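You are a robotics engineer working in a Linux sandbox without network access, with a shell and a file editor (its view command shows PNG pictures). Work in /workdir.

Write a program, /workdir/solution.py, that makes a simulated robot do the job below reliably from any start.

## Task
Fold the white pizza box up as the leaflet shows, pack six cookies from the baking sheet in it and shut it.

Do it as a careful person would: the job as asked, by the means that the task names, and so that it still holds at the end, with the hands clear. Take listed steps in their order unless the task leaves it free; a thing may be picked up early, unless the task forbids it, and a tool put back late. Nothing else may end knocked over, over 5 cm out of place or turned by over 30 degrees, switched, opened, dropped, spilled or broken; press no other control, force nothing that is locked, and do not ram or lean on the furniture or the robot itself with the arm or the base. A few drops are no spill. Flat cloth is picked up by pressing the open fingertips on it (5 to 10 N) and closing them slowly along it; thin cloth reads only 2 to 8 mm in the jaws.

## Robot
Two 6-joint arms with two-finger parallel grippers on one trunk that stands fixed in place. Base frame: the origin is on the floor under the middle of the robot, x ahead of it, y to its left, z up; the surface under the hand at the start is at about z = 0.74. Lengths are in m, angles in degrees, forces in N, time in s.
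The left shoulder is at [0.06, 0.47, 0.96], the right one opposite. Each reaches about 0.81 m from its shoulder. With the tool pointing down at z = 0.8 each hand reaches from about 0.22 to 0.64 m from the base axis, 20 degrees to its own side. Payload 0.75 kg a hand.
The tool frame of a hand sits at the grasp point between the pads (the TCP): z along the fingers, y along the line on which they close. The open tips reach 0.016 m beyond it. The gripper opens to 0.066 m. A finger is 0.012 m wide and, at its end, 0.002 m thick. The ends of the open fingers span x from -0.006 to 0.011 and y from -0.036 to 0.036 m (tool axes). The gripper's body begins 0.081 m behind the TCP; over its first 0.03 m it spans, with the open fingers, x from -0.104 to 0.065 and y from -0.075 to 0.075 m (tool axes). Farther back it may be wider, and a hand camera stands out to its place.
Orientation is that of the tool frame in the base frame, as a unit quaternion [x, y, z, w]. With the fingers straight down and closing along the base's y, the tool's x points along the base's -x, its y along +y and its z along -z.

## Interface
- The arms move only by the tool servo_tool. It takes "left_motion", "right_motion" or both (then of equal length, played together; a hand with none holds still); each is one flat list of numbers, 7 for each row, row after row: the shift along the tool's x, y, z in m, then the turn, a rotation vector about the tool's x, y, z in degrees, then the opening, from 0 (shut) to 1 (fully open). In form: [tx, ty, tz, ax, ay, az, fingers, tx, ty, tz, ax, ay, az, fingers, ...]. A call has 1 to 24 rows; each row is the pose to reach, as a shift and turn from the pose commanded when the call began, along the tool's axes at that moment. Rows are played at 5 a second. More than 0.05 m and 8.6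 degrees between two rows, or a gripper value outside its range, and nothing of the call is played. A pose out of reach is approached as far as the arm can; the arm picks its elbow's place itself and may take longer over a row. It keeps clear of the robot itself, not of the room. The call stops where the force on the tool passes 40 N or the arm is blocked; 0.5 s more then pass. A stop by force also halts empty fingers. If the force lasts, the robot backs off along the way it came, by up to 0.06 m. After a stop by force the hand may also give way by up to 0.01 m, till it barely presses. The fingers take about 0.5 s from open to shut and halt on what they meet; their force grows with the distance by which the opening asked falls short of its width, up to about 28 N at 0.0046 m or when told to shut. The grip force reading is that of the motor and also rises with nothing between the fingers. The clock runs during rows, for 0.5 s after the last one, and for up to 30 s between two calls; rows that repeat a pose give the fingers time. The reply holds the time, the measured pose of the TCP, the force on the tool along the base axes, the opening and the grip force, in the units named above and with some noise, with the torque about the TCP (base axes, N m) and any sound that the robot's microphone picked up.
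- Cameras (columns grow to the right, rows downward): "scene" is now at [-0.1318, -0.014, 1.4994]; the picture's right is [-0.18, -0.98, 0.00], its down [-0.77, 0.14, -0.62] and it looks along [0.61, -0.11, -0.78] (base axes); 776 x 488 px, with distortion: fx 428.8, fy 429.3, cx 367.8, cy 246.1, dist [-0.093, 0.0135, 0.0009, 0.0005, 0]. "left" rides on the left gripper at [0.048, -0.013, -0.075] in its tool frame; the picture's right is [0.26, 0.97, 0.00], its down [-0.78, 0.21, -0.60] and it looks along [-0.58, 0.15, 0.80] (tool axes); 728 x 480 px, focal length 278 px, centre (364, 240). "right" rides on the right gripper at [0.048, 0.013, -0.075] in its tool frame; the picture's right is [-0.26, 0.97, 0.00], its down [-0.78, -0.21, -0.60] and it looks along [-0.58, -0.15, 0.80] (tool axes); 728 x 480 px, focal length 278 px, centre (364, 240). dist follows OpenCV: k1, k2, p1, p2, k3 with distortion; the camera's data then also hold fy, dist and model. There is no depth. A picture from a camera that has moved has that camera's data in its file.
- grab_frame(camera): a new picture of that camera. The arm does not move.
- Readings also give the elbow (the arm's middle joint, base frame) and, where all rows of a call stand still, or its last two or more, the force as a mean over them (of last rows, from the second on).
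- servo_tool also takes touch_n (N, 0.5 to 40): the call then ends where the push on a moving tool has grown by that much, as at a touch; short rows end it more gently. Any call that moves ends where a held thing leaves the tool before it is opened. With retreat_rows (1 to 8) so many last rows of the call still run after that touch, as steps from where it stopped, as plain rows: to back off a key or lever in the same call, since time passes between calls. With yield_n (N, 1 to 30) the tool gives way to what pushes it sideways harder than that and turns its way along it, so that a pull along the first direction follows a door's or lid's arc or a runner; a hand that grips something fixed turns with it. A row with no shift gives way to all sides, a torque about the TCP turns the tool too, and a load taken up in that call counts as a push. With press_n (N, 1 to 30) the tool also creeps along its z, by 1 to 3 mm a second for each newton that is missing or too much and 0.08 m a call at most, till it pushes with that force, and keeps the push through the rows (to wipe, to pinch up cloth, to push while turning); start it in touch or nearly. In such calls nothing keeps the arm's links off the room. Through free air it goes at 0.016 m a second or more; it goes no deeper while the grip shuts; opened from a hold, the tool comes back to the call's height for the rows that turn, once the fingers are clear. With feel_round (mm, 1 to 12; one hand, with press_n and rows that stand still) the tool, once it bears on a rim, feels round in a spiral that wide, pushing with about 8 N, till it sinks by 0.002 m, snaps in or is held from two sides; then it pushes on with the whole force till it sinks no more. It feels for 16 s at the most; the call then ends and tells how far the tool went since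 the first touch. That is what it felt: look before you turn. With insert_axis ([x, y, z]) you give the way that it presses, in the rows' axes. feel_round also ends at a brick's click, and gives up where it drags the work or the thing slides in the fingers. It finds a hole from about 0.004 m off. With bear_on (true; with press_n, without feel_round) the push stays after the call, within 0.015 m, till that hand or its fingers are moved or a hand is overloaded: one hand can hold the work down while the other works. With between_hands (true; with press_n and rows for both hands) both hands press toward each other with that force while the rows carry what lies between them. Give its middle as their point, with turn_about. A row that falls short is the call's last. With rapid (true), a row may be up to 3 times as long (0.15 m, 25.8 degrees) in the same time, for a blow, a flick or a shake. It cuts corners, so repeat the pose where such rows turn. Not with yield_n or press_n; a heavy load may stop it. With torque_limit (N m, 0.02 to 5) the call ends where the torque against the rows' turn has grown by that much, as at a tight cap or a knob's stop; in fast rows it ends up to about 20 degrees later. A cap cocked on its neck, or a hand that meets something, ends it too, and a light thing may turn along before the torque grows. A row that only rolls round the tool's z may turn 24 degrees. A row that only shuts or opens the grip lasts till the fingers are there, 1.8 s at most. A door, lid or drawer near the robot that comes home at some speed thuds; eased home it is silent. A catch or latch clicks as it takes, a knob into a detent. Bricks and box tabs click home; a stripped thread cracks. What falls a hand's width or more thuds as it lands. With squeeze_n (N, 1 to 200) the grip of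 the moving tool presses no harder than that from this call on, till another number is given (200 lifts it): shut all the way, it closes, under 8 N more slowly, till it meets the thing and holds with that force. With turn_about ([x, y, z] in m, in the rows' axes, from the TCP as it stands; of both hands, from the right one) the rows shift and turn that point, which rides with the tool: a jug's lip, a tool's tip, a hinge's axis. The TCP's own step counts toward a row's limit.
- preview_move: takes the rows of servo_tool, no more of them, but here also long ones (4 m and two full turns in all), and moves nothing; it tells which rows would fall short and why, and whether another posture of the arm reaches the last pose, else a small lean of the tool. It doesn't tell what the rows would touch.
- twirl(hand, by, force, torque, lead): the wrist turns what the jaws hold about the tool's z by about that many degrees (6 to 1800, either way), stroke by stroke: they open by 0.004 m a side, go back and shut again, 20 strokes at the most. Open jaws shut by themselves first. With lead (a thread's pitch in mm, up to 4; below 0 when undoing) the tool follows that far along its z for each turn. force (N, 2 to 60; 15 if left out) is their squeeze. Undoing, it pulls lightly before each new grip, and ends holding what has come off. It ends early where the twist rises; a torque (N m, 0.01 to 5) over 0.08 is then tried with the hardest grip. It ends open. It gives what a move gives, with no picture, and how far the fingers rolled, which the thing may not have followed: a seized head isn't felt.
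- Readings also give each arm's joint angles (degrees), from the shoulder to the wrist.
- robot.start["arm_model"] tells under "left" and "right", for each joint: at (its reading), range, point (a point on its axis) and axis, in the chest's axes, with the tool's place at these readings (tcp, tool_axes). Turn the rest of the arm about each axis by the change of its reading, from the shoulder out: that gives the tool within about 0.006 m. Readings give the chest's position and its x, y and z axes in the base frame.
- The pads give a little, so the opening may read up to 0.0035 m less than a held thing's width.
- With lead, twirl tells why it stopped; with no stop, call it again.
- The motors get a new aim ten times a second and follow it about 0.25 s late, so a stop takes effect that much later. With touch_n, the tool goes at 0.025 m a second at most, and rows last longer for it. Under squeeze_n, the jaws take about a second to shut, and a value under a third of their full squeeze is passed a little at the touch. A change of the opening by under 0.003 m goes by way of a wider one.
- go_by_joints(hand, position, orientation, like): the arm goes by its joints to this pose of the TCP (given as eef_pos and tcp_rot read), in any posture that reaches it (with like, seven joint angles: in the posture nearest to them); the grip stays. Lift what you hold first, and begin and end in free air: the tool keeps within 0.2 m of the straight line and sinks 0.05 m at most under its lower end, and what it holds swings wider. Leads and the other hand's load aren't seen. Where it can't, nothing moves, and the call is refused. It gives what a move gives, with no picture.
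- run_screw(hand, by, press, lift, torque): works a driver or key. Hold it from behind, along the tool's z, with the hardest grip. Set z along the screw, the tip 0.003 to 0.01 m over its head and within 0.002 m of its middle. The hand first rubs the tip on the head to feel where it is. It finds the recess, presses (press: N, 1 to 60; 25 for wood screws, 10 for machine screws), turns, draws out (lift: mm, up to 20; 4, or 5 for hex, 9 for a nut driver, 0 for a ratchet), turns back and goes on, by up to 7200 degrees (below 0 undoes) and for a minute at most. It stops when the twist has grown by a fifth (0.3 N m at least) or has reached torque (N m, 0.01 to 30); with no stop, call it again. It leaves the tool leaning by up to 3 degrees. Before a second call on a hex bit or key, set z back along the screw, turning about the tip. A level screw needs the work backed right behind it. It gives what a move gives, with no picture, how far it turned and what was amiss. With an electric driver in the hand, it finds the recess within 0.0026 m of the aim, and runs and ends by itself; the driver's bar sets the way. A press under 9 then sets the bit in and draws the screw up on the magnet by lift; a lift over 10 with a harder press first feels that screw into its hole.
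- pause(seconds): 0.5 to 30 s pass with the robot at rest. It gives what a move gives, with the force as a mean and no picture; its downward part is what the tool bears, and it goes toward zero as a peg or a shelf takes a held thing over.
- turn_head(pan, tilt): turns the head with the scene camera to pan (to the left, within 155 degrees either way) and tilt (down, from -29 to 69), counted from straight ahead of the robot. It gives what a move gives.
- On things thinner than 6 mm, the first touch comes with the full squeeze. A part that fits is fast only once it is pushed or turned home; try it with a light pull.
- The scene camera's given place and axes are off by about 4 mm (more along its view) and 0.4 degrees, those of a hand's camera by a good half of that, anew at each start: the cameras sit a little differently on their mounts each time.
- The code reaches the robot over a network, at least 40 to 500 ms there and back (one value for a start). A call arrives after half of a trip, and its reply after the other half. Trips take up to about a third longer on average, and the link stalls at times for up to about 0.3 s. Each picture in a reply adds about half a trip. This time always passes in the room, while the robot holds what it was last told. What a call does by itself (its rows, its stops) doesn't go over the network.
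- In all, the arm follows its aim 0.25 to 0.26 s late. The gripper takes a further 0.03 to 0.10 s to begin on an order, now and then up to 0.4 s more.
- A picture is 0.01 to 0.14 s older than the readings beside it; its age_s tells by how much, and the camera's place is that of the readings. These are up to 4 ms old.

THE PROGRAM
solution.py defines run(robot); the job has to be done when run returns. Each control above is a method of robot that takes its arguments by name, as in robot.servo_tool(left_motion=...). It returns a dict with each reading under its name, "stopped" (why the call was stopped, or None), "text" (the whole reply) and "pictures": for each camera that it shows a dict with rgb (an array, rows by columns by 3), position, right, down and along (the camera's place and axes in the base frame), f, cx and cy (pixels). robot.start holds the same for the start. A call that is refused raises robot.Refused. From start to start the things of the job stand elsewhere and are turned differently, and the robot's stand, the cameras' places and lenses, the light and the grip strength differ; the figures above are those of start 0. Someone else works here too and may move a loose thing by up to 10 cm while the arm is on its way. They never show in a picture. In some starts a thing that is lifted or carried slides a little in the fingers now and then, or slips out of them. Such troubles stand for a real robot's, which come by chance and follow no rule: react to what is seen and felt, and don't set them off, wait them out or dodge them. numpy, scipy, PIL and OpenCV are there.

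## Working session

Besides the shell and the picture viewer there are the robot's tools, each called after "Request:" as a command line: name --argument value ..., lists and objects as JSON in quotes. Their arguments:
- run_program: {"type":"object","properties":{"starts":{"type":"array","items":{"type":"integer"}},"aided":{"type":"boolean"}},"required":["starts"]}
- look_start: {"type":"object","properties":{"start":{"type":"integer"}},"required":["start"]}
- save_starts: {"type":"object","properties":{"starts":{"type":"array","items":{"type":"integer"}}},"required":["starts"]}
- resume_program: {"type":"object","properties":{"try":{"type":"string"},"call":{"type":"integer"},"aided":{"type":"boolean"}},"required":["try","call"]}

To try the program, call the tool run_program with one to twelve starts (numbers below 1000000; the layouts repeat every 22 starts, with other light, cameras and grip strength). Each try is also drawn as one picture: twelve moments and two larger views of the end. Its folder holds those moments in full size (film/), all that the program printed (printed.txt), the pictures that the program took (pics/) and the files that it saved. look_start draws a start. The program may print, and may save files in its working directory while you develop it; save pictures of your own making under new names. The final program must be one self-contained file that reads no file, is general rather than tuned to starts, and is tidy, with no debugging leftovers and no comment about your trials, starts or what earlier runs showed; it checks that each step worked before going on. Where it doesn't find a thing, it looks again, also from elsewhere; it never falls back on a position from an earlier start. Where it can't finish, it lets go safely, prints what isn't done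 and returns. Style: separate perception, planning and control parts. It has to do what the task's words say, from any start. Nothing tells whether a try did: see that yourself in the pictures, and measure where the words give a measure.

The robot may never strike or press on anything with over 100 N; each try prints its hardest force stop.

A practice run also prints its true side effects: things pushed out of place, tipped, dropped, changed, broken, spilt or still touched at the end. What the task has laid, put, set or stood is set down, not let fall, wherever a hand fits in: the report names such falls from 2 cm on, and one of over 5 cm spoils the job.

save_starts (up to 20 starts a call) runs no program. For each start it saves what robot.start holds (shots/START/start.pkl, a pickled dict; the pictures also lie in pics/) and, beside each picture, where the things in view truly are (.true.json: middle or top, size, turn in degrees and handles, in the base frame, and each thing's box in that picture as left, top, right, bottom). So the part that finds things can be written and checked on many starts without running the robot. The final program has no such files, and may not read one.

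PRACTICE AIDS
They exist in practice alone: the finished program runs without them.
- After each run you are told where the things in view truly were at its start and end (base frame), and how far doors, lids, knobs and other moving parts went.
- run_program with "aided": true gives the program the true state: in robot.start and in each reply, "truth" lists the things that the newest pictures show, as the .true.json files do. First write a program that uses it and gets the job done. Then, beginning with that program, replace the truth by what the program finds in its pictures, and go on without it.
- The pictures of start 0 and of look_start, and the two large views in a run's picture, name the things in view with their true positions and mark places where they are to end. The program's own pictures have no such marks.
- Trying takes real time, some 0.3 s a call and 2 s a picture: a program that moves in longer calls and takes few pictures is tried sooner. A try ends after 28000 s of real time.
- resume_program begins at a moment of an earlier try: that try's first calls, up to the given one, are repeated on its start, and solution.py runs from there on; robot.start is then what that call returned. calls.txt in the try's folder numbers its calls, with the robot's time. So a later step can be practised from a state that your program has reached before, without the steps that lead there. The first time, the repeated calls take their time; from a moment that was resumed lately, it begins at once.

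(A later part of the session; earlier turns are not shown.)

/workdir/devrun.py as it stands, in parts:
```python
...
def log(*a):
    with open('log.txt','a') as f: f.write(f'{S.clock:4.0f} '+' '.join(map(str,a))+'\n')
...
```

Request:
run_program --starts '[0,10,4,12,14,21]' --aided true

```text
start 0: the program ran to its end; ended at 663 s after 338 calls; force stops 0; side effects: none; picture: runs/058_start0/film.png
truly, at the start (base frame, m): white pizza box middle [0.443, -0.223, 0.741], turned -161.0 degrees; cookie middle [0.407, 0.16, 0.753], turned -161.0 degrees; white pizza box inside top [0.443, -0.225, 0.743], turned -161.0 degrees; cookie middle [0.338, 0.068, 0.753], turned 149.0 degrees; cookie middle [0.489, 0.172, 0.753], turned -61.0 degrees; cookie middle [0.501, 0.093, 0.753], turned -11.0 degrees; cookie middle [0.419, 0.081, 0.753], turned -111.0 degrees; cookie middle [0.326, 0.148, 0.753], turned 99.0 degrees; white pizza box right front ear middle [0.288, -0.142, 0.741], turned to -0.0 degrees (shut 90.0, open 0.0); white pizza box front wall middle [0.402, -0.104, 0.741], turned to -0.0 degrees (shut 90.0, open 0.0); white pizza box wall top middle [0.393, -0.078, 0.741], turned to -0.0 degrees (shut 90.0, open 0.0); white pizza box inner wall middle [0.385, -0.053, 0.741], turned to 0.0 degrees (shut 90.0, open 0.0); white pizza box right side middle [0.329, -0.262, 0.741], turned to 0.0 degrees (shut 90.0, open 0.0); baking sheet middle [0.413, 0.12, 0.742], turned -81.0 degrees; white pizza box left front ear middle [0.516, -0.064, 0.741], turned to -0.0 degrees (shut 90.0, open 0.0); white pizza box left side middle [0.557, -0.184, 0.741], turned to 0.0 degrees (shut 90.0, open 0.0)
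truly, at the end (base frame, m): white pizza box middle [0.487, -0.274, 0.741], turned -163.0 degrees; cookie middle [0.407, 0.16, 0.753], turned -161.0 degrees; white pizza box inside top [0.488, -0.275, 0.743], turned -163.0 degrees; cookie middle [0.338, 0.068, 0.753], turned 149.0 degrees; cookie middle [0.489, 0.172, 0.753], turned -61.0 degrees; cookie middle [0.501, 0.093, 0.753], turned -11.0 degrees; cookie middle [0.419, 0.081, 0.753], turned -111.0 degrees; cookie middle [0.326, 0.148, 0.753], turned 99.0 degrees; white pizza box right back ear middle [0.444, -0.391, 0.77], turned to 86.1 degrees (shut 90.0, open 0.0); white pizza box right side middle [0.39, -0.302, 0.765], turned to 79.0 degrees (shut 90.0, open 0.0); white pizza box right lid wing middle [0.452, -0.544, 0.743], turned to 0.7 degrees (shut 90.0, open 0.0); white pizza box back wall middle [0.523, -0.394, 0.742], turned to 0.1 degrees (shut 90.0, open 0.0); white pizza box right front ear middle [0.354, -0.18, 0.765], turned to -0.8 degrees (shut 90.0, open 0.0); pink ice cream ball middle [0.576, 0.39, 0.771], turned -20.0 degrees; white pizza box lid middle [0.557, -0.51, 0.742], turned to 0.4 degrees (shut 90.0, open 0.0); stand pillar middle [0.566, 0.302, 0.789], turned -90.0 degrees
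truly, parts that move: white pizza box right front ear turns from 90 (shut) to 0 (open) degrees: -0 at the start, -2 to -0 on the way, -0.8 at the end; white pizza box front wall turns from 90 (shut) to 0 (open) degrees: -0 at the start, -0.5 to 1.9 on the way, 0.7 at the end; white pizza box wall top turns from 90 (shut) to 0 (open) degrees: -0 at the start, -0 to 0.4 on the way, 0 at the end; white pizza box inner wall turns from 90 (shut) to 0 (open) degrees: 0 at the start, 0 to 0.5 on the way, 0.4 at the end; white pizza box right side turns from 90 (shut) to 0 (open) degrees: 0 at the start, 0 to 135.5 on the way, 79 at the end; white pizza box left front ear turns from 90 (shut) to 0 (open) degrees: -0 at the start, -1.1 to 158.2 on the way, 75.5 at the end; white pizza box left side turns from 90 (shut) to 0 (open) degrees: 0 at the start, 0 to 134.5 on the way, 79.3 at the end; white pizza box right back ear turns from 90 (shut) to 0 (open) degrees: 0 at the start, -2 to 162.1 on the way, 86.1 at the end
Not done: folding the left front ear in.

start 10: the program ran to its end; ended at 526 s after 309 calls; force stops 0; side effects: none; picture: runs/058_start10/film.png
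truly, at the start (base frame, m): white pizza box middle [0.413, -0.247, 0.741], turned 149.0 degrees; cookie middle [0.528, 0.15, 0.753], turned -70.0 degrees; white pizza box inside top [0.412, -0.248, 0.743], turned 149.0 degrees; cookie middle [0.446, 0.07, 0.753], turned -120.0 degrees; cookie middle [0.364, 0.15, 0.753], turned 90.0 degrees; cookie middle [0.364, 0.07, 0.753], turned 140.0 degrees; cookie middle [0.446, 0.15, 0.753], turned -170.0 degrees; cookie middle [0.528, 0.07, 0.753], turned -20.0 degrees; baking sheet middle [0.446, 0.11, 0.742], turned -90.0 degrees; white pizza box right side middle [0.31, -0.185, 0.741], turned to 0.0 degrees (shut 90.0, open 0.0); white pizza box right front ear middle [0.375, -0.076, 0.741], turned to 0.0 degrees (shut 90.0, open 0.0); white pizza box front wall middle [0.478, -0.139, 0.741], turned to -0.0 degrees (shut 90.0, open 0.0); white pizza box wall top middle [0.492, -0.115, 0.741], turned to -0.0 degrees (shut 90.0, open 0.0); white pizza box right back ear middle [0.246, -0.293, 0.741], turned to 0.0 degrees (shut 90.0, open 0.0); white pizza box inner wall middle [0.505, -0.092, 0.741], turned to 0.0 degrees (shut 90.0, open 0.0); stand pillar middle [0.566, 0.302, 0.789], turned -90.0 degrees
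truly, at the end (base frame, m): white pizza box middle [0.551, -0.204, 0.742], turned 176.0 degrees; cookie middle [0.528, 0.15, 0.753], turned -70.0 degrees; white pizza box inside top [0.551, -0.206, 0.743], turned 176.0 degrees; cookie middle [0.446, 0.07, 0.753], turned -120.0 degrees; cookie middle [0.364, 0.15, 0.753], turned 90.0 degrees; cookie middle [0.364, 0.07, 0.753], turned 140.0 degrees; cookie middle [0.446, 0.15, 0.753], turned -170.0 degrees; cookie middle [0.528, 0.07, 0.753], turned -20.0 degrees; white pizza box right lid wing middle [0.422, -0.445, 0.742], turned to 0.2 degrees (shut 90.0, open 0.0); white pizza box right back ear middle [0.422, -0.32, 0.742], turned to 1.1 degrees (shut 90.0, open 0.0); white pizza box lid middle [0.533, -0.45, 0.741], turned to 0.0 degrees (shut 90.0, open 0.0); white pizza box lid flap middle [0.524, -0.565, 0.742], turned to 0.0 degrees (shut 90.0, open 0.0); pink ice cream ball middle [0.576, 0.39, 0.771], turned -20.0 degrees; stand pillar middle [0.566, 0.302, 0.789], turned -90.0 degrees; purple t-shirt middle [0.389, -0.757, 0.771]; white pizza box back wall middle [0.542, -0.33, 0.742], turned to -0.0 degrees (shut 90.0, open 0.0)
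truly, parts that move: white pizza box right side turns from 90 (shut) to 0 (open) degrees: 0 at the start, -0.2 to 0.4 on the way, 0.1 at the end; white pizza box right front ear turns from 90 (shut) to 0 (open) degrees: 0 at the start, 0 to 0.8 on the way, 0.6 at the end; white pizza box front wall turns from 90 (shut) to 0 (open) degrees: -0 at the start, -0 to 0.4 on the way, 0 at the end; white pizza box wall top turns from 90 (shut) to 0 (open) degrees: -0 at the start, -0 to 0.2 on the way, 0.2 at the end; white pizza box right back ear turns from 90 (shut) to 0 (open) degrees: 0 at the start, 0 to 1.5 on the way, 1.1 at the end; white pizza box inner wall turns from 90 (shut) to 0 (open) degrees: 0 at the start, 0 to 0.1 on the way, 0.1 at the end; white pizza box back wall turns from 90 (shut) to 0 (open) degrees: -0 at the start, -0.4 to 0.2 on the way, -0 at the end; white pizza box lid turns from 90 (shut) to 0 (open) degrees: -0 at the start, -0 to -0 on the way, 0 at the end
folding the right side up: out of reach
folding the right side up: out of reach
folding the right side up: out of reach
Not done: folding the right side up.

start 4: the program ran to its end; ended at 930 s after 507 calls; force stops 4, the hardest at 52 N; side effects: none; picture: runs/058_start4/film.png
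truly, at the start (base frame, m): white pizza box middle [0.381, -0.119, 0.741], turned 179.0 degrees; cookie middle [0.47, 0.293, 0.753], turned -70.0 degrees; white pizza box inside top [0.381, -0.121, 0.743], turned 179.0 degrees; cookie middle [0.306, 0.292, 0.753], turned 90.0 degrees; cookie middle [0.307, 0.212, 0.753], turned 140.0 degrees; cookie middle [0.388, 0.293, 0.753], turned -170.0 degrees; cookie middle [0.471, 0.213, 0.753], turned -20.0 degrees; cookie middle [0.389, 0.213, 0.753], turned -120.0 degrees; stand pillar middle [0.466, 0.402, 0.789], turned -90.0 degrees; stand pillar middle [0.518, 0.402, 0.789], turned -90.0 degrees; baking sheet middle [0.389, 0.253, 0.742], turned -90.0 degrees; wafer roll middle [0.566, 0.402, 0.783], turned -90.0 degrees; pink ice cream ball middle [0.476, 0.49, 0.771], turned -20.0 degrees; wafer roll middle [0.602, 0.402, 0.783], turned -90.0 degrees; purple ice cream ball middle [0.546, 0.49, 0.771], turned 120.0 degrees; white pizza box right front ear middle [0.263, 0.011, 0.741], turned to -0.0 degrees (shut 90.0, open 0.0)
truly, at the end (base frame, m): white pizza box middle [0.317, 0.264, 0.765], turned 179.0 degrees; cookie middle [0.47, 0.293, 0.753], turned -70.0 degrees; white pizza box inside top [0.317, 0.263, 0.766], turned 179.0 degrees; cookie middle [0.471, 0.213, 0.753], turned -20.0 degrees; white pizza box inner wall middle [0.319, 0.384, 0.827], turned to 64.3 degrees (shut 90.0, open 0.0); white pizza box right front ear middle [0.246, 0.367, 0.796], turned to 82.8 degrees (shut 90.0, open 0.0); white pizza box front wall middle [0.319, 0.382, 0.785], turned to 47.4 degrees (shut 90.0, open 0.0); white pizza box left front ear middle [0.39, 0.362, 0.795], turned to 88.3 degrees (shut 90.0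, open 0.0); stand pillar middle [0.466, 0.402, 0.789], turned -90.0 degrees; white pizza box right side middle [0.216, 0.265, 0.788], turned to 78.9 degrees (shut 90.0, open 0.0); pink ice cream ball middle [0.479, 0.491, 0.771], turned -21.0 degrees; purple t-shirt middle [0.289, -0.657, 0.771]; white pizza box left side middle [0.418, 0.263, 0.789], turned to 80.6 degrees (shut 90.0, open 0.0); stand pillar middle [0.518, 0.402, 0.789], turned -90.0 degrees; baking sheet middle [0.389, 0.253, 0.742], turned -90.0 degrees; purple ice cream ball middle [0.546, 0.49, 0.771], turned 120.0 degrees
truly, parts that move: white pizza box right front ear turns from 90 (shut) to 0 (open) degrees: -0 at the start, -0.1 to 161.4 on the way, 82.8 at the end; white pizza box right side turns from 90 (shut) to 0 (open) degrees: 0 at the start, 0 to 133.2 on the way, 78.9 at the end; white pizza box front wall turns from 90 (shut) to 0 (open) degrees: -0 at the start, -0.2 to 90.6 on the way, 47.4 at the end; white pizza box lid flap turns from 90 (shut) to 0 (open) degrees: 0 at the start, 0 to 0.7 on the way, 0.7 at the end; white pizza box right lid wing turns from 90 (shut) to 0 (open) degrees: 0 at the start, 0 to 0.4 on the way, 0.3 at the end; white pizza box lid turns from 90 (shut) to 0 (open) degrees: 0 at the start, -2.1 to 0.2 on the way, -2.1 at the end; white pizza box left lid wing turns from 90 (shut) to 0 (open) degrees: 0 at the start, 0 to 0.5 on the way, 0.5 at the end; white pizza box back wall turns from 90 (shut) to 0 (open) degrees: -0 at the start, -3.1 to 2.3 on the way, -2 at the end
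folding the left back ear in: stopped in row 2 (left hand): the force on the tool passed its limit at 40 N (the readings are from after the stop); the commanded pose is now the measured one
folding the front wall and locking it: the box has been moved
folding the front wall and locking it: stopped in row 3 (left hand): the force on the tool passed its limit at 51 N (the readings are from after the stop); the commanded pose is now the measured one
folding the front wall and locking it: stopped in row 4 (left hand): the force on the tool passed its limit at 42 N (the readings are from after the stop); the commanded pose is now the measured one
folding the front wall and locking it: stopped in row 2 (left hand): the force on the tool passed its limit at 52 N (the readings are from after the stop); the commanded pose is now the measured one
folding the front wall and locking it: the box has been moved
folding the front wall and locking it: the box has been moved
folding the front wall and locking it: out of reach
Not done: folding the front wall and locking it.

start 12: the program ran to its end; ended at 2234 s after 1118 calls; force stops 0; side effects: none; picture: runs/058_start12/film.png
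truly, at the start (base frame, m): white pizza box middle [0.399, -0.096, 0.741], turned -178.0 degrees; cookie middle [0.349, 0.362, 0.753], turned 68.0 degrees; white pizza box inside top [0.399, -0.097, 0.743], turned -178.0 degrees; cookie middle [0.375, 0.284, 0.753], turned 168.0 degrees; cookie middle [0.425, 0.387, 0.753], turned 18.0 degrees; cookie middle [0.401, 0.207, 0.753], turned -92.0 degrees; cookie middle [0.451, 0.31, 0.753], turned 118.0 degrees; cookie middle [0.477, 0.232, 0.753], turned -142.0 degrees; white pizza box right front ear middle [0.274, 0.028, 0.741], turned to -0.0 degrees (shut 90.0, open 0.0); white pizza box front wall middle [0.395, 0.03, 0.741], turned to -0.0 degrees (shut 90.0, open 0.0); white pizza box wall top middle [0.394, 0.057, 0.741], turned to -0.0 degrees (shut 90.0, open 0.0); white pizza box right side middle [0.278, -0.099, 0.741], turned to 0.0 degrees (shut 90.0, open 0.0); white pizza box inner wall middle [0.393, 0.084, 0.741], turned to 0.0 degrees (shut 90.0, open 0.0); white pizza box left front ear middle [0.515, 0.035, 0.741], turned to -0.0 degrees (shut 90.0, open 0.0); white pizza box right back ear middle [0.282, -0.225, 0.741], turned to 0.0 degrees (shut 90.0, open 0.0); white pizza box left side middle [0.519, -0.092, 0.741], turned to 0.0 degrees (shut 90.0, open 0.0)
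truly, at the end (base frame, m): white pizza box middle [0.517, -0.028, 0.741], turned 174.0 degrees; cookie middle [0.57, -0.069, 0.752], turned -99.0 degrees; white pizza box inside top [0.517, -0.029, 0.743], turned 174.0 degrees; cookie middle [0.463, -0.062, 0.752], turned -121.0 degrees; cookie middle [0.516, -0.088, 0.752], turned -159.0 degrees; cookie middle [0.517, -0.026, 0.752], turned 143.0 degrees; cookie middle [0.576, 0.001, 0.752], turned 93.0 degrees; cookie middle [0.471, 0.011, 0.752], turned -1.0 degrees; white pizza box lid flap middle [0.496, -0.237, 0.963], turned to 62.6 degrees (shut 90.0, open 0.0); purple t-shirt middle [0.389, -0.657, 0.771]; white pizza box right lid wing middle [0.405, -0.182, 0.872], turned to 76.4 degrees (shut 90.0, open 0.0); baking sheet middle [0.413, 0.297, 0.742], turned -162.0 degrees; stand pillar middle [0.566, 0.402, 0.789], turned -90.0 degrees; white pizza box lid middle [0.499, -0.206, 0.861], turned to 20.1 degrees (shut 90.0, open 0.0); pink ice cream ball middle [0.576, 0.49, 0.771], turned -20.0 degrees; stand pillar middle [0.618, 0.402, 0.789], turned -90.0 degrees
truly, parts that move: white pizza box right front ear turns from 90 (shut) to 0 (open) degrees: -0 at the start, -0.5 to 159.2 on the way, 89.6 at the end; white pizza box front wall turns from 90 (shut) to 0 (open) degrees: -0 at the start, -0.1 to 90.6 on the way, 89.4 at the end; white pizza box wall top turns from 90 (shut) to 0 (open) degrees: -0 at the start, -0 to 91.1 on the way, 90.5 at the end; white pizza box right side turns from 90 (shut) to 0 (open) degrees: 0 at the start, 0 to 134.1 on the way, 89.3 at the end; white pizza box inner wall turns from 90 (shut) to 0 (open) degrees: 0 at the start, -0.1 to 114.8 on the way, 88.7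 at the end; white pizza box left front ear turns from 90 (shut) to 0 (open) degrees: -0 at the start, -1.2 to 161.6 on the way, 90.3 at the end; white pizza box right back ear turns from 90 (shut) to 0 (open) degrees: 0 at the start, -0.2 to 162.5 on the way, 96.6 at the end; white pizza box left side turns from 90 (shut) to 0 (open) degrees: 0 at the start, 0 to 134.7 on the way, 89.3 at the end
folding the front wall and locking it: stopped in row 5 (left hand): the held thing left the tool; the commanded pose is now the measured one
folding the front wall and locking it: stopped in row 4 (left hand): the held thing left the tool; the commanded pose is now the measured one
Not done: shutting the lid.

start 14: the program ran to its end; ended at 367 s after 227 calls; force stops 0; side effects: none; picture: runs/058_start14/film.png
truly, at the start (base frame, m): white pizza box middle [0.366, -0.183, 0.741], turned 149.0 degrees; cookie middle [0.462, 0.171, 0.753], turned -24.0 degrees; white pizza box inside top [0.365, -0.185, 0.743], turned 149.0 degrees; cookie middle [0.304, 0.261, 0.753], turned 86.0 degrees; cookie middle [0.467, 0.251, 0.753], turned -74.0 degrees; cookie middle [0.38, 0.176, 0.753], turned -124.0 degrees; cookie middle [0.298, 0.182, 0.753], turned 136.0 degrees; cookie middle [0.386, 0.256, 0.753], turned -174.0 degrees; white pizza box right side middle [0.263, -0.12, 0.741], turned to 0.0 degrees (shut 90.0, open 0.0); white pizza box right front ear middle [0.33, -0.011, 0.741], turned to 0.0 degrees (shut 90.0, open 0.0); white pizza box front wall middle [0.431, -0.076, 0.741], turned to -0.0 degrees (shut 90.0, open 0.0); white pizza box wall top middle [0.446, -0.052, 0.741], turned to -0.0 degrees (shut 90.0, open 0.0);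 white pizza box inner wall middle [0.46, -0.029, 0.741], turned to 0.0 degrees (shut 90.0, open 0.0); stand pillar middle [0.516, 0.352, 0.789], turned -90.0 degrees; white pizza box back wall middle [0.3, -0.29, 0.741], turned to -0.0 degrees (shut 90.0, open 0.0); stand pillar middle [0.568, 0.352, 0.789], turned -90.0 degrees
truly, at the end (base frame, m): white pizza box middle [0.437, -0.195, 0.741], turned 151.0 degrees; cookie middle [0.462, 0.171, 0.753], turned -24.0 degrees; white pizza box inside top [0.436, -0.196, 0.743], turned 151.0 degrees; cookie middle [0.304, 0.261, 0.753], turned 86.0 degrees; cookie middle [0.467, 0.251, 0.753], turned -74.0 degrees; cookie middle [0.38, 0.176, 0.753], turned -124.0 degrees; cookie middle [0.298, 0.182, 0.753], turned 136.0 degrees; cookie middle [0.386, 0.256, 0.753], turned -174.0 degrees; white pizza box lid middle [0.316, -0.409, 0.742], turned to -0.0 degrees (shut 90.0, open 0.0); white pizza box lid flap middle [0.259, -0.51, 0.742], turned to 0.0 degrees (shut 90.0, open 0.0); white pizza box left lid wing middle [0.411, -0.467, 0.742], turned to 0.1 degrees (shut 90.0, open 0.0); white pizza box right lid wing middle [0.218, -0.358, 0.741], turned to -0.0 degrees (shut 90.0, open 0.0); white pizza box back wall middle [0.375, -0.304, 0.742], turned to 0.0 degrees (shut 90.0, open 0.0); stand pillar middle [0.516, 0.352, 0.789], turned -90.0 degrees; pink ice cream ball middle [0.526, 0.44, 0.771], turned -20.0 degrees; white pizza box left back ear middle [0.48, -0.363, 0.742], turned to 0.3 degrees (shut 90.0, open 0.0)
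truly, parts that move: white pizza box right side turns from 90 (shut) to 0 (open) degrees: 0 at the start, 0 to 0.1 on the way, 0.1 at the end; white pizza box right front ear turns from 90 (shut) to 0 (open) degrees: 0 at the start, 0 to 0 on the way, 0 at the end; white pizza box front wall turns from 90 (shut) to 0 (open) degrees: -0 at the start, -0 to 0.2 on the way, 0.1 at the end; white pizza box wall top turns from 90 (shut) to 0 (open) degrees: -0 at the start, -0 to 0.2 on the way, 0.1 at the end; white pizza box inner wall turns from 90 (shut) to 0 (open) degrees: 0 at the start, 0 to 0 on the way, -0 at the end; white pizza box back wall turns from 90 (shut) to 0 (open) degrees: -0 at the start, -0 to 0.2 on the way, 0 at the end; white pizza box left side turns from 90 (shut) to 0 (open) degrees: 0 at the start, 0 to 1.3 on the way, 0.1 at the end; white pizza box left front ear turns from 90 (shut) to 0 (open) degrees: -0 at the start, -0.1 to 1 on the way, 0 at the end
Not done: folding the left side up.

start 21: the program ran to its end; ended at 907 s after 480 calls; force stops 2, the hardest at 40 N; side effects: none; picture: runs/058_start21/film.png
truly, at the start (base frame, m): white pizza box middle [0.382, -0.201, 0.741], turned 147.0 degrees; cookie middle [0.334, 0.082, 0.753], turned -91.0 degrees; white pizza box inside top [0.381, -0.203, 0.743], turned 147.0 degrees; cookie middle [0.383, 0.185, 0.753], turned 119.0 degrees; cookie middle [0.356, 0.263, 0.753], turned 19.0 degrees; cookie middle [0.28, 0.236, 0.753], turned 69.0 degrees; cookie middle [0.307, 0.159, 0.753], turned 169.0 degrees; cookie middle [0.41, 0.108, 0.753], turned -141.0 degrees; baking sheet middle [0.345, 0.172, 0.742], turned -161.0 degrees; stand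 pillar middle [0.516, 0.302, 0.789], turned -90.0 degrees; stand pillar middle [0.568, 0.302, 0.789], turned -90.0 degrees; white pizza box right side middle [0.28, -0.136, 0.741], turned to 0.0 degrees (shut 90.0, open 0.0); white pizza box right front ear middle [0.349, -0.029, 0.741], turned to -0.0 degrees (shut 90.0, open 0.0); white pizza box front wall middle [0.45, -0.095, 0.741], turned to -0.0 degrees (shut 90.0, open 0.0); white pizza box wall top middle [0.464, -0.072, 0.741], turned to -0.0 degrees (shut 90.0, open 0.0); pink ice cream ball middle [0.526, 0.39, 0.771], turned -20.0 degrees
truly, at the end (base frame, m): white pizza box middle [0.386, -0.214, 0.742], turned 176.0 degrees; cookie middle [0.334, 0.082, 0.753], turned -91.0 degrees; white pizza box inside top [0.385, -0.216, 0.743], turned 176.0 degrees; cookie middle [0.383, 0.185, 0.753], turned 119.0 degrees; cookie middle [0.356, 0.263, 0.753], turned 19.0 degrees; cookie middle [0.28, 0.236, 0.753], turned 69.0 degrees; cookie middle [0.307, 0.159, 0.753], turned 169.0 degrees; cookie middle [0.41, 0.108, 0.753], turned -141.0 degrees; white pizza box right lid wing middle [0.256, -0.455, 0.742], turned to 0.2 degrees (shut 90.0, open 0.0); white pizza box lid middle [0.367, -0.46, 0.741], turned to 0.1 degrees (shut 90.0, open 0.0); white pizza box right back ear middle [0.304, -0.307, 0.77], turned to 88.5 degrees (shut 90.0, open 0.0); white pizza box lid flap middle [0.358, -0.575, 0.741], turned to -0.0 degrees (shut 90.0, open 0.0); white pizza box back wall middle [0.376, -0.34, 0.742], turned to -0.1 degrees (shut 90.0, open 0.0); white pizza box left back ear middle [0.452, -0.32, 0.77], turned to 86.3 degrees (shut 90.0, open 0.0); white pizza box left lid wing middle [0.477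, -0.472, 0.742], turned to 0.5 degrees (shut 90.0, open 0.0); pink ice cream ball middle [0.526, 0.39, 0.771], turned -20.0 degrees
truly, parts that move: white pizza box right side turns from 90 (shut) to 0 (open) degrees: 0 at the start, 0 to 133 on the way, 79.4 at the end; white pizza box right front ear turns from 90 (shut) to 0 (open) degrees: -0 at the start, -0.2 to 160.5 on the way, 90.3 at the end; white pizza box front wall turns from 90 (shut) to 0 (open) degrees: -0 at the start, -0.1 to 90.7 on the way, 52 at the end; white pizza box wall top turns from 90 (shut) to 0 (open) degrees: -0 at the start, -5.7 to 78.2 on the way, 42.4 at the end; white pizza box inner wall turns from 90 (shut) to 0 (open) degrees: 0 at the start, -4.4 to 31.8 on the way, 13.7 at the end; white pizza box right back ear turns from 90 (shut) to 0 (open) degrees: 0 at the start, -0.3 to 161.7 on the way, 88.5 at the end; white pizza box left lid wing turns from 90 (shut) to 0 (open) degrees: 0 at the start, 0 to 0.6 on the way, 0.5 at the end; white pizza box lid turns from 90 (shut) to 0 (open) degrees: -0 at the start, -0.1 to 0.2 on the way, 0.1 at the end
folding the front wall and locking it: the left arm fell short
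folding the front wall and locking it: the left arm fell short
folding the front wall and locking it: the left arm fell short
folding the front wall and locking it: the left arm fell short
folding the front wall and locking it: stopped in row 4 (left hand): the held thing left the tool; the commanded pose is now the measured one
folding the front wall and locking it: the left arm fell short
folding the front wall and locking it: stopped in row 4 (left hand): the force on the tool passed its limit at 40 N (the readings are from after the stop); the commanded pose is now the measured one
folding the front wall and locking it: stopped in row 4 (left hand): the force on the tool passed its limit at 40 N (the readings are from after the stop); the commanded pose is now the measured one
Not done: folding the front wall and locking it.
```

```bash
cd /workdir; cut -c1-150 runs/058_start14/log.txt | head -70; echo; cut -c1-150 runs/058_start10/log.txt | sed -n '14,60p'
```

```text
   0 /workdir/runs/058_start14 14
   7  blank True (364,-182,148)[-2 1 -1] 6 1
   7 ## calibrating the right arm
  16  look#6 m0.85 (364,-182,148)[-2 1 -1]
  16  sight r True [0.4 -0.1 -0.5 -0.0 0.2 -1.4] [-0.5 0.1 -0.0]
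  20  look#9 m0.85 (364,-182,148)[-2 1 -1]
  20  sight r True [0.2 -0.2 -0.3 0.1 0.3 -1.7] [-0.7 -1.8 0.0]
  25  look#12 m0.85 (364,-183,149)[-2 -0 -0]
  25  sight r True [0.0 -0.5 0.3 0.0 0.0 -1.9] [-1.1 -2.9 0.1]
  31  look#15 m0.85 (363,-185,149)[-3 -2 -0]
  31  sight r True [-0.0 -0.6 0.4 -0.2 -0.0 -2.0] [-0.6 -4.6 0.2]
  36  look#18 m0.85 (364,-186,149)[-2 -3 -0]
  36  sight r False [-0.0 -0.6 0.4 -0.2 -0.0 -2.0] [-0.6 -4.6 0.2]
  48  look#22 m0.82 (363,-186,149)[-3 -3 -0]
  48  sight r True [-0.0 -0.1 -0.4 -0.3 0.1 -1.9] [2.5 -1.8 0.2]
  48 ## touching down with the right hand
  48  plan lean r ((0,30,1.5),0,-90) c0
  53  look#26r m0.83 (367,-183,149)[1 -0 -0]
  57  tap r 2.5 [-8 -9 25]
  57     [0.0 0.4 -0.7 -0.3 -0.0 -1.9 0.4 1.0 -1.5 0.1 0.1 0.0] [3.7 -0.6 0.2]
  59 ## calibrating the left arm
  67  look#32 m0.85 (368,-182,149)[2 1 -0]
  67  sight l True [0.1 0.7 -0.9 -1.4 1.2 -3.1] [2.1 0.9 0.4]
  70  look#35 m0.85 (366,-181,149)[0 2 -0]
  70  sight l True [0.3 1.4 -2.2 -1.7 2.3 -2.8] [1.9 1.2 0.4]
  75  look#38 m0.85 (366,-181,149)[0 2 -0]
  75  sight l True [0.6 0.5 -0.4 -2.1 1.0 -2.5] [1.4 2.0 0.5]
  81  look#41 m0.85 (366,-180,149)[-0 3 0]
  81  sight l True [0.6 0.3 -0.2 -1.9 1.1 -2.4] [0.8 2.6 0.6]
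  81 ## touching down with the left hand
  81  plan lean l ((40,-128,1.5),10,180) c1
  85  look#45l m0.85 (366,-180,149)[-0 3 0]
  89  tap l -1.9 [-5 7 15]
  89     [0.6 -0.3 0.6 -2.0 0.9 -2.3 -1.6 0.3 0.4 0.2 0.0 0.0] [0.2 3.5 0.7]
  91 ## folding the left side up
  91  plan lever r (ls,0,-1) c1
 100  look#52r m0.86 (366,-179,149)[-0 5 1]
 105   seat rise -0.1 F24
 116  look#63r m0.85 (372,-180,149)[-1 5 1] ls=0/0
 122   seat rise -0.3 F22
 133  look#74r m0.85 (380,-181,148)[0 5 0] ls=0/0
 138   seat rise -0.1 F23
 149  look#85r m0.85 (386,-180,148)[-1 6 1] ls=0/0
 154   seat rise -0.1 F24
 165  look#96r m0.86 (394,-180,148)[-0 6 1] ls=0/0
 170   seat rise 0.0 F24
 181  look#106r m0.85 (400,-182,147)[-1 6 0] ls=-0/0
 186   seat rise -0.1 F22
 197  look#117r m0.84 (404,-183,147)[0 5 1] ls=0/0
 203   seat rise -0.1 F24
 214  look#128r m0.85 (408,-184,147)[-0 6 0] ls=0/0
 218   seat rise -0.2 F22
 229  look#138r m0.85 (410,-185,148)[-0 6 1] ls=0/0
 234   seat rise -0.1 F22
 245  look#148r m0.84 (414,-186,149)[-0 6 1] ls=0/0
 249   seat rise -0.1 F26
 260  look#158r m0.84 (417,-186,149)[-1 6 1] ls=0/0
 266   seat rise -0.4 F22
 276  look#169r m0.84 (420,-186,149)[-1 6 0] ls=0/0
 281   seat rise -0.0 F22
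 292  look#179r m0.84 (425,-188,150)[-0 6 1] ls=0/0
 297   seat rise -0.2 F21
 308  look#190r m0.85 (427,-188,150)[0 6 0] ls=0/0
 314   seat rise -0.4 F24
 325  look#201r m0.85 (432,-188,151)[-0 7 1] ls=1/0
 331   seat rise -0.1 F23
 342  look#212r m0.85 (434,-189,151)[-0 6 1] ls=0/0
 347   seat rise -0.4 F26
 358  look#223r m0.84 (436,-189,151)[-1 6 0] ls=0/0
 358 !! Not done: folding the left side up.

  33 ## touching down with the right hand
  33  plan lean r ((0,30,1.5),0,-90) c1
  42  look#23r m0.84 (417,-241,149)[4 6 0]
  45  tap r 2.1 [-11 -5 24]
  45     [-0.1 -0.8 1.8 -0.8 -2.1 -3.4 2.4 -1.5 -3.2 -0.1 0.1 0.1] [1.1 -5.0 0.3]
  46 ## calibrating the left arm
  54  look#29 m0.89 (419,-240,150)[5 7 1]
  54  sight l True [-0.9 0.3 -0.4 -0.0 1.1 1.6] [0.7 -4.5 0.3]
  57  look#32 m0.89 (419,-240,150)[5 7 1] BAD
  57  sight l True [-0.5 -0.8 1.9 -0.4 0.0 2.2] [-1.5 -1.5 0.6]
  62  look#35 m0.88 (417,-237,150)[3 10 1] BAD
  62  sight l True [-0.2 -1.0 1.9 -1.0 0.4 2.7] [-4.7 2.8 1.2]
  68  look#38 m0.89 (413,-233,151)[-1 14 2] BAD
  68  sight l True [0.5 -3.5 6.7 -1.2 -2.0 3.8] [-8.3 7.8 1.7]
  68 ## touching down with the left hand
  68  plan lean l ((40,-128,1.5),35,180) c1
  72  look#42l m0.86 (409,-231,151)[-5 16 2] BAD
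  75  tap l 4.0 [4 -4 15]
  75     [0.4 -2.5 5.4 -1.2 -1.6 3.6 -3.5 -0.0 -3.5 -0.2 -0.1 -0.1] [-7.7 7.0 1.6]
  78 ## folding the left side up
  78  plan lever r (ls,0,-1) c1
  86  look#49r m0.88 (409,-231,151)[-5 16 2] BAD
  90   seat rise -0.4 F23
 102  look#60r m0.88 (411,-230,151)[-4 16 2] ls=5/6 BAD
 106   seat rise -0.4 F24
 116  look#70r m0.88 (410,-229,151)[-3 16 2] ls=15/16 BAD
 121   seat rise -0.3 F19
 131  look#80r m0.88 (408,-227,151)[-4 18 2] ls=21/23 BAD
 135   seat rise -0.2 F23
 145  look#89r m0.87 (408,-227,151)[-4 18 2] ls=28/30 BAD
 150   seat rise -0.2 F20
 160  look#99r m0.86 (416,-230,150)[-4 18 2] ls=43/44 BAD
 164   seat rise -0.4 F21
 174  look#108r m0.84 (426,-236,149)[-3 17 2] ls=63/62 BAD
 174  plan overbend r (ls,61.5,136,0,1) c1
 178  look#111r m0.83 (427,-238,149)[-2 15 2] BAD
 183   shut r 3.0
 212  look#120r m0.82 (443,-241,147)[-3 16 2] ls=84/82 BAD
 212 ## folding the right side up
 212  plan lever r (rs,0,1) c1
 215  look#123r m0.82 (441,-243,147)[-5 14 2] BAD
 220   seat rise 3.8 F26
 231  look#134r m0.81 (452,-250,146)[-4 15 2] rs=1/0 BAD
 236   seat rise 3.0 F22
 247  look#145r m0.81 (458,-253,147)[-5 16 2] rs=1/0 BAD
 251   seat rise 3.0 F23
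 262  look#156r m0.81 (469,-257,148)[-4 16 1] rs=1/0 BAD
```

```bash
cd /workdir && cat > lg2 <<'EOF'
#!/bin/bash
# lg2 RUN from_time to_time
for f in $(ls -d /workdir/runs/$1); do echo "== $f"; awk -v a=${2:-0} -v b=${3:-99999} '$1>=a && $1<=b' $f/log.txt | grep -v "${4:-seat rise\|sight [rl] \|^ *[0-9]*     \[}" | sed -E 's/stopped in //; s/\(the readings.*//; s/; the commanded.*//; s/ +/ /g; s/folding the //' | cut -c1-130; done
EOF
chmod +x lg2; ./lg2 058_start12 85 1300
```

```text
== /workdir/runs/058_start12
 94 look#40 m0.87 (398,-96,181)[-1 -0 -1]
 94 ## touching down with the left hand
 94 plan lean l ((0,-128,1.5),0,180) c1
 99 look#44l m0.87 (398,-94,181)[-1 2 -1]
 104 tap l -2.6 [-1 2 16]
 106 ## right side up
 106 plan both_ends r ((0,80,1.5),0,180) c1
 115 look#51r m0.84 (397,-94,182)[-2 2 -0]
 122 look#56r m0.86 (422,-86,182)[-2 2 0]
 122 plan lever r (rs,0,1) c1
 128 look#59r m0.86 (422,-85,182)[-2 3 0]
 147 look#70r m0.86 (416,-84,183)[-1 3 -0] rs=0/0
 167 look#81r m0.86 (417,-83,183)[-2 3 -0] rs=0/0
 186 look#92r m0.86 (420,-82,182)[-1 3 0] rs=0/0
 206 look#103r m0.86 (415,-81,183)[-2 3 -0] rs=0/0
 226 look#114r m0.86 (415,-81,183)[-1 3 -0] rs=4/4
 243 look#123r m0.84 (421,-79,182)[-1 3 -0] rs=21/21
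 262 look#133r m0.81 (426,-79,181)[-1 3 0] rs=37/37
 275 SHORT right hand out of reach, approached as far as the arm can: row 18 (row 18: joint 2 at its end (1 is at the shoulder); s
 278 look#142r m0.77 (434,-79,181)[-2 2 -0] rs=70/69
 278 plan overbend r (rs,(69.586),136,0.055,-1) c1
 282 look#145r m0.81 (435,-79,181)[-1 2 -0]
 288 shut r 2.3
 318 look#153r m0.78 (435,-80,181)[-1 2 -0] rs=80/80
 318 ## left side up
 318 plan both_ends r (rs,0,1,0,0) c1
 326 look#156r m0.77 (435,-80,181)[-1 2 -0]
 333 shut r 2.0
 338 look#163r m0.75 (352,-123,180)[-2 3 -1]
 338 plan lever r (ls,0,-1) c1
 343 look#166r m0.77 (352,-123,181)[-2 3 -0]
 362 look#177r m0.76 (357,-122,180)[-2 3 -0] ls=5/6
 381 look#187r m0.76 (350,-124,179)[-2 3 -0] ls=21/22
 399 look#197r m0.75 (352,-124,179)[-2 2 -1] ls=45/44
 418 look#207r m0.72 (348,-125,180)[-1 2 -0] ls=73/71
 418 plan overbend r (ls,(72.789),136,0,1) c1
 422 look#210r m0.73 (347,-125,180)[-2 2 -0]
 429 shut r 2.0
 460 look#219r m0.71 (348,-129,181)[-2 2 -0] ls=82/80
 460 ## left back ear in
 460 plan lean l ((0,-150,1.5),0,90) c1
 470 look#223l m0.69 (349,-130,180)[-1 1 -1]
 474 plan ear r (lbe,1) c2
 478 look#228r m0.72 (348,-128,181)[-2 3 -0]
 486 shut r 2.2
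 505 look#238r m0.72 (349,-130,181)[-2 1 -0] lbe=83/85
 505 ## right back ear in
 509 plan both_ends r (ls,0,-1,0,0) c1
 517 look#243r m0.72 (349,-129,181)[-2 2 -0]
 524 shut r 2.0
 528 look#250r m0.73 (373,-147,180)[-2 2 -0]
 528 plan lean l ((0,-150,1.5),0,90) c1
 538 look#254l m0.71 (374,-148,180)[-1 1 -0]
 542 plan ear r (rbe,1) c3
 548 look#259r m0.71 (373,-147,180)[-2 2 -0]
 556 shut r 1.9
 576 look#269r m0.75 (374,-147,180)[-1 2 -0] rbe=82/85
 576 ## left front ear in
 580 plan both_ends r (ls,0,-1,0,0) c1
 589 look#274r m0.75 (373,-147,180)[-2 2 -0]
 595 shut r 2.0
 599 look#281r m0.73 (327,-177,180)[-2 2 -0]
 599 plan ear r (lfe,-1) c3
 608 look#285r m0.72 (326,-179,180)[-3 -0 -0]
 616 shut r 2.2
 636 look#295r m0.76 (336,-190,187)[-2 1 -0] lfe=75/76
 636 plan both_ends r (ls,0,-1,0,0) c1
 643 look#298r m0.77 (336,-189,187)[-2 2 -0]
 649 shut r 1.8
 653 look#305r m0.77 (341,-177,181)[-2 1 -0]
 653 plan ear r (lfe,-1) c1
 660 look#308r m0.77 (340,-177,181)[-3 1 -0]
 668 shut r 2.3
 685 look#317r m0.73 (377,-201,198)[-3 1 0] lfe=75/76
 685 plan both_ends r (rs,0,1,0,0) c1
 692 look#320r m0.77 (378,-198,198)[-2 4 0]
 697 shut r 1.9
 702 look#326r m0.76 (365,-170,180)[-1 3 0]
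 702 plan ear r (lfe,-1) c1
 708 look#329r m0.75 (364,-173,180)[-2 0 0]
 714 shut r 2.2
 732 look#337r m0.73 (401,-199,198)[-3 1 0] lfe=75/76
 732 plan both_ends r (rs,0,1,0,0) c1
 739 look#340r m0.76 (402,-196,198)[-2 4 0]
 744 shut r 2.1
 749 look#346r m0.77 (396,-169,180)[-1 3 -1]
 749 plan ear r (lfe,-1) c1
 756 look#349r m0.76 (395,-172,180)[-2 0 -1]
 762 shut r 2.6
 780 look#357r m0.73 (426,-193,196)[-2 1 -0] lfe=75/76
 780 plan both_ends r (rs,0,1,0,0) c1
 786 look#360r m0.76 (427,-190,196)[-1 4 -0]
 793 shut r 2.2
 798 look#367r m0.78 (401,-182,180)[-1 3 0]
 798 plan ear r (lfe,-1) c1
 804 look#370r m0.76 (400,-185,180)[-2 0 0]
 812 shut r 2.4
 830 look#379r m0.74 (409,-190,184)[-2 0 -0] lfe=83/83
 830 ## right front ear in
 830 plan both_ends r (rs,0,1,0,0) c1
 837 look#382r m0.76 (409,-187,184)[-2 3 0] ls=85/80
 844 shut r 1.6
 847 look#389r m0.78 (411,-174,180)[-1 3 -0]
 847 plan ear r (rfe,-1) c3
 851 look#392r m0.77 (410,-175,180)[-2 2 -0]
 858 shut r 2.2
 877 look#401r m0.78 (400,-183,175)[-2 1 0] rfe=77/78 ls=84/80
 877 ## front wall and locking it
 877 > scoop_front
 877 plan wall r (rs,0.06,1,3,0) c1
 883 look#404r m0.80 (401,-182,175)[-1 2 0] ls=84/80
 890 shut r 1.9
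 909 look#417l m0.74 (403,-180,175)[-3 2 0] fw=46/44
 909 > roll_front
 909 plan wall r (rs,0.055,1,-3,25) c2
 919 look#421r m0.76 (404,-179,175)[-2 3 0]
 924 shut r 1.7
 926 look#425 m0.79 (403,-180,175)[-3 2 -0]
 926 plan roll l (4,0.05,1,-15) c1
 931 look#428l m0.76 (405,-181,174)[-1 1 -1]
 945 STOP row 5 (left hand): the held thing left the tool
 945 !! front wall and locking it: row 5 (left hand): the held thing left the tool
 963 look#442 m0.76 (407,-179,175)[-1 1 0] fw=51 wt=34 iw=42
 963 > roll_front
 963 plan wall r (rs,0.055,1,-3,25) c2
 969 look#445r m0.74 (408,-177,175)[-0 3 0] ls=84/80
 976 shut r 2.0
 977 look#450 m0.77 (406,-177,175)[-2 2 0] iw=41/28
 977 plan roll l (0,0.05,1,-30) c2
 983 look#453l m0.72 (406,-176,175)[-2 3 0] wt=36/46 iw=41/28
 993 STOP row 4 (left hand): the held thing left the tool
 993 !! front wall and locking it: row 4 (left hand): the held thing left the tool
1012 look#465 m0.74 (410,-178,176)[-1 -1 0] fw=47 wt=42 iw=50
1012 > roll_front
1012 plan wall r (rs,0.055,1,-3,25) c2
1018 look#468r m0.72 (411,-176,176)[-0 1 0] rfe=94/90 ls=84/80
1024 shut r 1.9
1025 look#472 m0.75 (409,-178,176)[-3 0 -0] iw=46/38 rfe=94/90
1025 plan roll l (0,0.05,1,-30) c2
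1031 look#475l m0.72 (410,-175,176)[-2 3 -0] wt=38/46 iw=46/38 rfe=95/90
1050 look#485r m0.72 (422,-165,176)[-2 0 -0]t1 wt=90/70 iw=89/110 rfe=95/90 rbe=80/85
1050 plan lock r (-0.07,20,0,1) c1
1055 look#488r m0.73 (424,-163,176)[-0 2 -0]t1 wt=90/70 iw=88/110 rfe=95/90 rbe=80/85
1063 SOUND heard: click, click
1072 look#499l m0.73 (421,-164,176)[-1 1 0] fw=88/89 wt=90/91 iw=88/88 rfe=95/90 rbe=81/85
1072 ## left wing up
1072 plan both_ends r (rs,0,1,0,0) c1
1087 look#503r m0.76 (420,-164,176)[-2 1 0]
1094 shut r 1.8
1098 look#510r m0.75 (443,-151,170)[-2 1 0] ls=94/89
1098 plan lever r (llw,0.052,-1) c3
1103 look#513r m0.73 (444,-150,170)[-1 2 0] rbe=81/85
1122 look#524r m0.72 (454,-150,171)[-1 2 -0] rbe=81/85 llw=0/0
1141 look#535r m0.74 (461,-151,171)[-1 2 0] rbe=81/85 llw=4/4
1158 look#544r m0.74 (457,-150,170)[-1 1 -0] rbe=80/85 llw=27/27
1178 look#554r m0.72 (461,-149,168)[-1 1 0] rbe=80/85 llw=75/73
1178 ## flap up
1178 plan lever r (lf,0,-1) c1
1185 look#557r m0.75 (459,-149,168)[-3 1 0] rbe=80/85 llw=78/73
1205 look#569r m0.76 (461,-142,168)[-3 1 0] lf=7/6 rbe=80/85 llw=78/73
1222 look#578r m0.75 (470,-124,168)[-2 0 -0] lf=24/26 rbe=80/85 llw=79/73
1240 look#588r m0.72 (471,-122,168)[-2 1 -0] lf=63/63 rbe=80/85 llw=78/73
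1240 ## right wing up
1240 plan lever r (rlw,0,1) c1
1248 look#591r m0.70 (473,-121,168)[-0 2 -0] rbe=79/85 llw=77/73
1267 look#602r m0.68 (476,-119,168)[0 3 0] rbe=79/85 rlw=6/6 llw=78/73
1285 look#612r m0.68 (484,-117,169)[0 3 0] rbe=80/85 rlw=28/27 lbe=81/85 llw=78/73
```

```bash
cd /workdir && ./lg2 058_start12 1300 1800 | sed -E 's/ (rbe|lbe|rfe|lfe|ls|llw)=[0-9]+\/[0-9]+//g'
```

```text
== /workdir/runs/058_start12
1304 look#621r m0.67 (486,-115,170)[-1 3 0] rlw=70/66
1304 plan overbend r (rlw,(69.765),136,0,-1) c2
1309 look#624r m0.69 (488,-115,170)[1 3 -0]
1316 shut r 2.1
1339 look#633r m0.66 (491,-119,170)[-0 1 -0] rlw=80/80
1339 ## placing the tray for packing
1339 ## packing six cookies
1344 look#635 m0.67 (491,-119,170)[-0 1 -0]
1344 count 6 []
1344 cookie l (10, 0, 0) (25, 20, 0) c0/17 [52 -36]
1348 near 1 [3 3 0] err [-2 3 1]
1359 shut l 48.5
1363 look#646l m0.63 (491,-119,170)[-0 1 -0] wt=97/91 iw=94/88
1363 near 1 [4 -2 0] err [3 -1 1]
1380 look#654 m0.69 (486,-119,171)[-0 0 -0]
1380 count 6 ['[52 -38]']
1380 cookie r (0, -20, 0) (0, -20, 0) c0/0 [-52 32]
1385 near 1 [2 -2 0] err [-3 0 2]
1395 shut r 49.2
1398 look#665r m0.65 (485,-119,171)[-1 0 -0] wt=96/91 iw=94/88
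1398 near 1 [-1 0 0] err [-5 -1 4]
1406 STOP row 3 (right hand): the force on the tool changed by as much as was asked
1413 look#673 m0.67 (486,-119,171)[-0 0 -0]
1413 count 6 ['[-50 32]']
1413 cookie l (10, 0, 0) (25, 20, 0) c0/17 [52 -36]
1418 near 1 [1 1 0] err [-2 2 1]
1427 shut l 49.2
1430 look#683l m0.64 (486,-119,171)[-0 0 -0] wt=97/91 iw=94/88
1430 near 1 [8 -4 0] err [6 -2 0]
1439 STOP row 7 (left hand): the force on the tool changed by as much as was asked
1447 look#691 m0.68 (484,-119,171)[0 -0 -0]
1447 count 6 ['[-50 33]', '[55 -38]']
1447 cookie r (0, -45, 0) (0, -20, 0) c1/0 [52 32]
1453 near 1 [2 0 0] err [-4 1 2]
1462 shut r 48.6
1464 look#701r m0.70 (483,-118,171)[-1 1 -0] wt=96/91 iw=93/88
1464 near 1 [0 1 0] err [-3 1 1]
1473 STOP row 6 (right hand): the force on the tool changed by as much as was asked
1480 look#709 m0.68 (484,-119,171)[0 0 -0]
1480 count 6 ['[-50 32]', '[56 31]']
1480 cookie l (10, 0, 0) (25, 20, 0) c0/17 [52 -36]
1484 near 1 [1 2 0] err [-2 3 1]
1494 shut l 49.0
1499 look#720l m0.63 (484,-119,171)[0 0 0] wt=96/91 iw=94/88
1499 near 1 [6 -4 0] err [4 -3 1]
1508 STOP row 7 (left hand): the force on the tool changed by as much as was asked
1516 look#728 m0.69 (483,-119,171)[-0 0 0]
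1516 count 6 ['[-49 33]', '[55 -36]', '[57 31]']
1516 cookie r (0, -45, 0) (0, 0, 0) c1/0 [0 56]
1521 near 2 [2 0 0] err [-3 0 2]
1531 shut r 49.1
1534 look#739r m0.69 (483,-118,171)[-0 1 0] wt=96/91 iw=93/88
1534 near 1 [-2 -1 0] err [-4 -1 3]
1542 STOP row 4 (right hand): the force on the tool changed by as much as was asked
1549 look#747 m0.68 (483,-119,171)[0 0 0]
1549 count 6 ['[-49 33]', '[0 55]', '[55 33]']
1549 cookie l (10, 0, 0) (25, 20, 0) c0/17 [52 -36]
1554 near 1 [1 2 0] err [-2 1 1]
1564 shut l 49.2
1568 look#758l m0.64 (483,-119,171)[0 0 0] wt=96/91 iw=93/88
1568 near 1 [6 -4 0] err [3 -2 1]
1586 look#766 m0.69 (480,-118,172)[-0 0 -0]
1586 count 6 ['[2 53]', '[52 -37]', '[56 33]', '[-49 31]']
1586 cookie r (0, -20, 0) (0, 20, 0) c0/0 [0 -6]
1591 near 2 [2 -1 0] err [-3 0 2]
1601 shut r 48.5
1605 look#777r m0.64 (479,-117,171)[-1 1 -1] wt=96/91 iw=93/89
1605 near 1 [1 2 0] err [-1 -1 -1]
1613 STOP row 5 (right hand): the force on the tool changed by as much as was asked
1620 look#785 m0.67 (480,-118,172)[-0 0 -0]
1620 count 6 ['[2 53]', '[7 -7]', '[56 33]', '[-50 33]']
1620 cookie l (10, 0, 0) (25, 20, 0) c0/17 [52 -36]
1624 near 1 [1 2 0] err [-2 2 1]
1632 shut l 49.0
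1637 look#794l m0.63 (480,-118,172)[0 0 -0] wt=96/91 iw=93/89
1637 near 1 [8 -6 0] err [4 -1 0]
1645 STOP row 4 (left hand): the force on the tool changed by as much as was asked
1653 look#802 m0.68 (478,-117,172)[0 0 -0]
1653 count 6 ['[5 -7]', '[54 32]', '[-49 31]', '[2 53]', '[52 -39]']
1653 cookie r (0, -45, 0) (10, 0, 0) c1/0 [-52 -36]
1658 near 3 [1 1 0] err [-4 0 2]
1669 shut r 48.9
1672 look#813r m0.62 (478,-117,172)[-1 1 -0] wt=96/90 iw=93/89
1672 near 1 [5 4 0] err [-0 -0 -2]
1688 look#821 m0.67 (478,-117,172)[-1 1 -0]
1688 count 6 ['[-49 -38]', '[5 -7]', '[54 32]', '[-49 33]', '[2 55]']
1688 cookie l (10, 0, 0) (25, 20, 0) c0/17 [52 -36]
1692 near 1 [1 1 0] err [-2 1 1]
1702 shut l 48.9
1707 look#832l m0.63 (478,-117,172)[-1 1 -0] wt=96/90 iw=93/89
1707 near 1 [10 -7 0] err [7 -5 -2]
1715 STOP row 4 (left hand): the force on the tool changed by as much as was asked
1723 look#840 m0.68 (477,-117,172)[-0 0 -0]
1723 count 6 ['[6 -7]', '[-48 -37]', '[1 53]', '[53 -39]', '[55 32]', '[-50 31]']
1723 ## shutting the lid
1723 > anchor
1723 plan anchor l (35,0,0) c2
1729 look#843l m0.67 (476,-117,172)[-1 -0 -0] wt=97/90 iw=94/89
1735 > raise_lid
1735 plan raise_lid r (45,1) c1
1738 look#849r m0.64 (477,-116,172)[0 1 -0] wt=96/90 iw=93/89
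1746 shut r 2.6
1767 look#859 m0.66 (479,-116,172)[-0 2 0] wt=97/90 iw=94/89 bw=27 l=4
1767 > sweep_lid
1777 #862 r [-40 344 79] e [0 2 -2] F [0 -0 2] w0 (479,-118,172) l=-1 lf=62 llw=73
1782 #864 r [-37 212 185] e [3 2 -0] F [-1 -1 -3] w0 (479,-118,172) l=3 lf=62 llw=73
1786 #866 r [-42 84 180] e [-2 1 3] F [4 3 -0] w0 (479,-118,172) l=10 lf=62 llw=73
1789 #868 r [-42 32 128] e [-8 4 6] F [8 9 10] w0 (484,-118,174) l=42 lf=62 llw=72
1789 > tuck_lid
1792 #870 l [1 -160 135] e [2 2 3] F [-8 4 -0] w0 (485,-115,175) bw=91 l=41 lf=62 llw=72 rlw=79
1798 #873 l [47 -97 219] e [1 -0 -2] F [-6 6 -0] w41 (485,-115,175) bw=91 l=41 lf=62 llw=72 rlw=78
```

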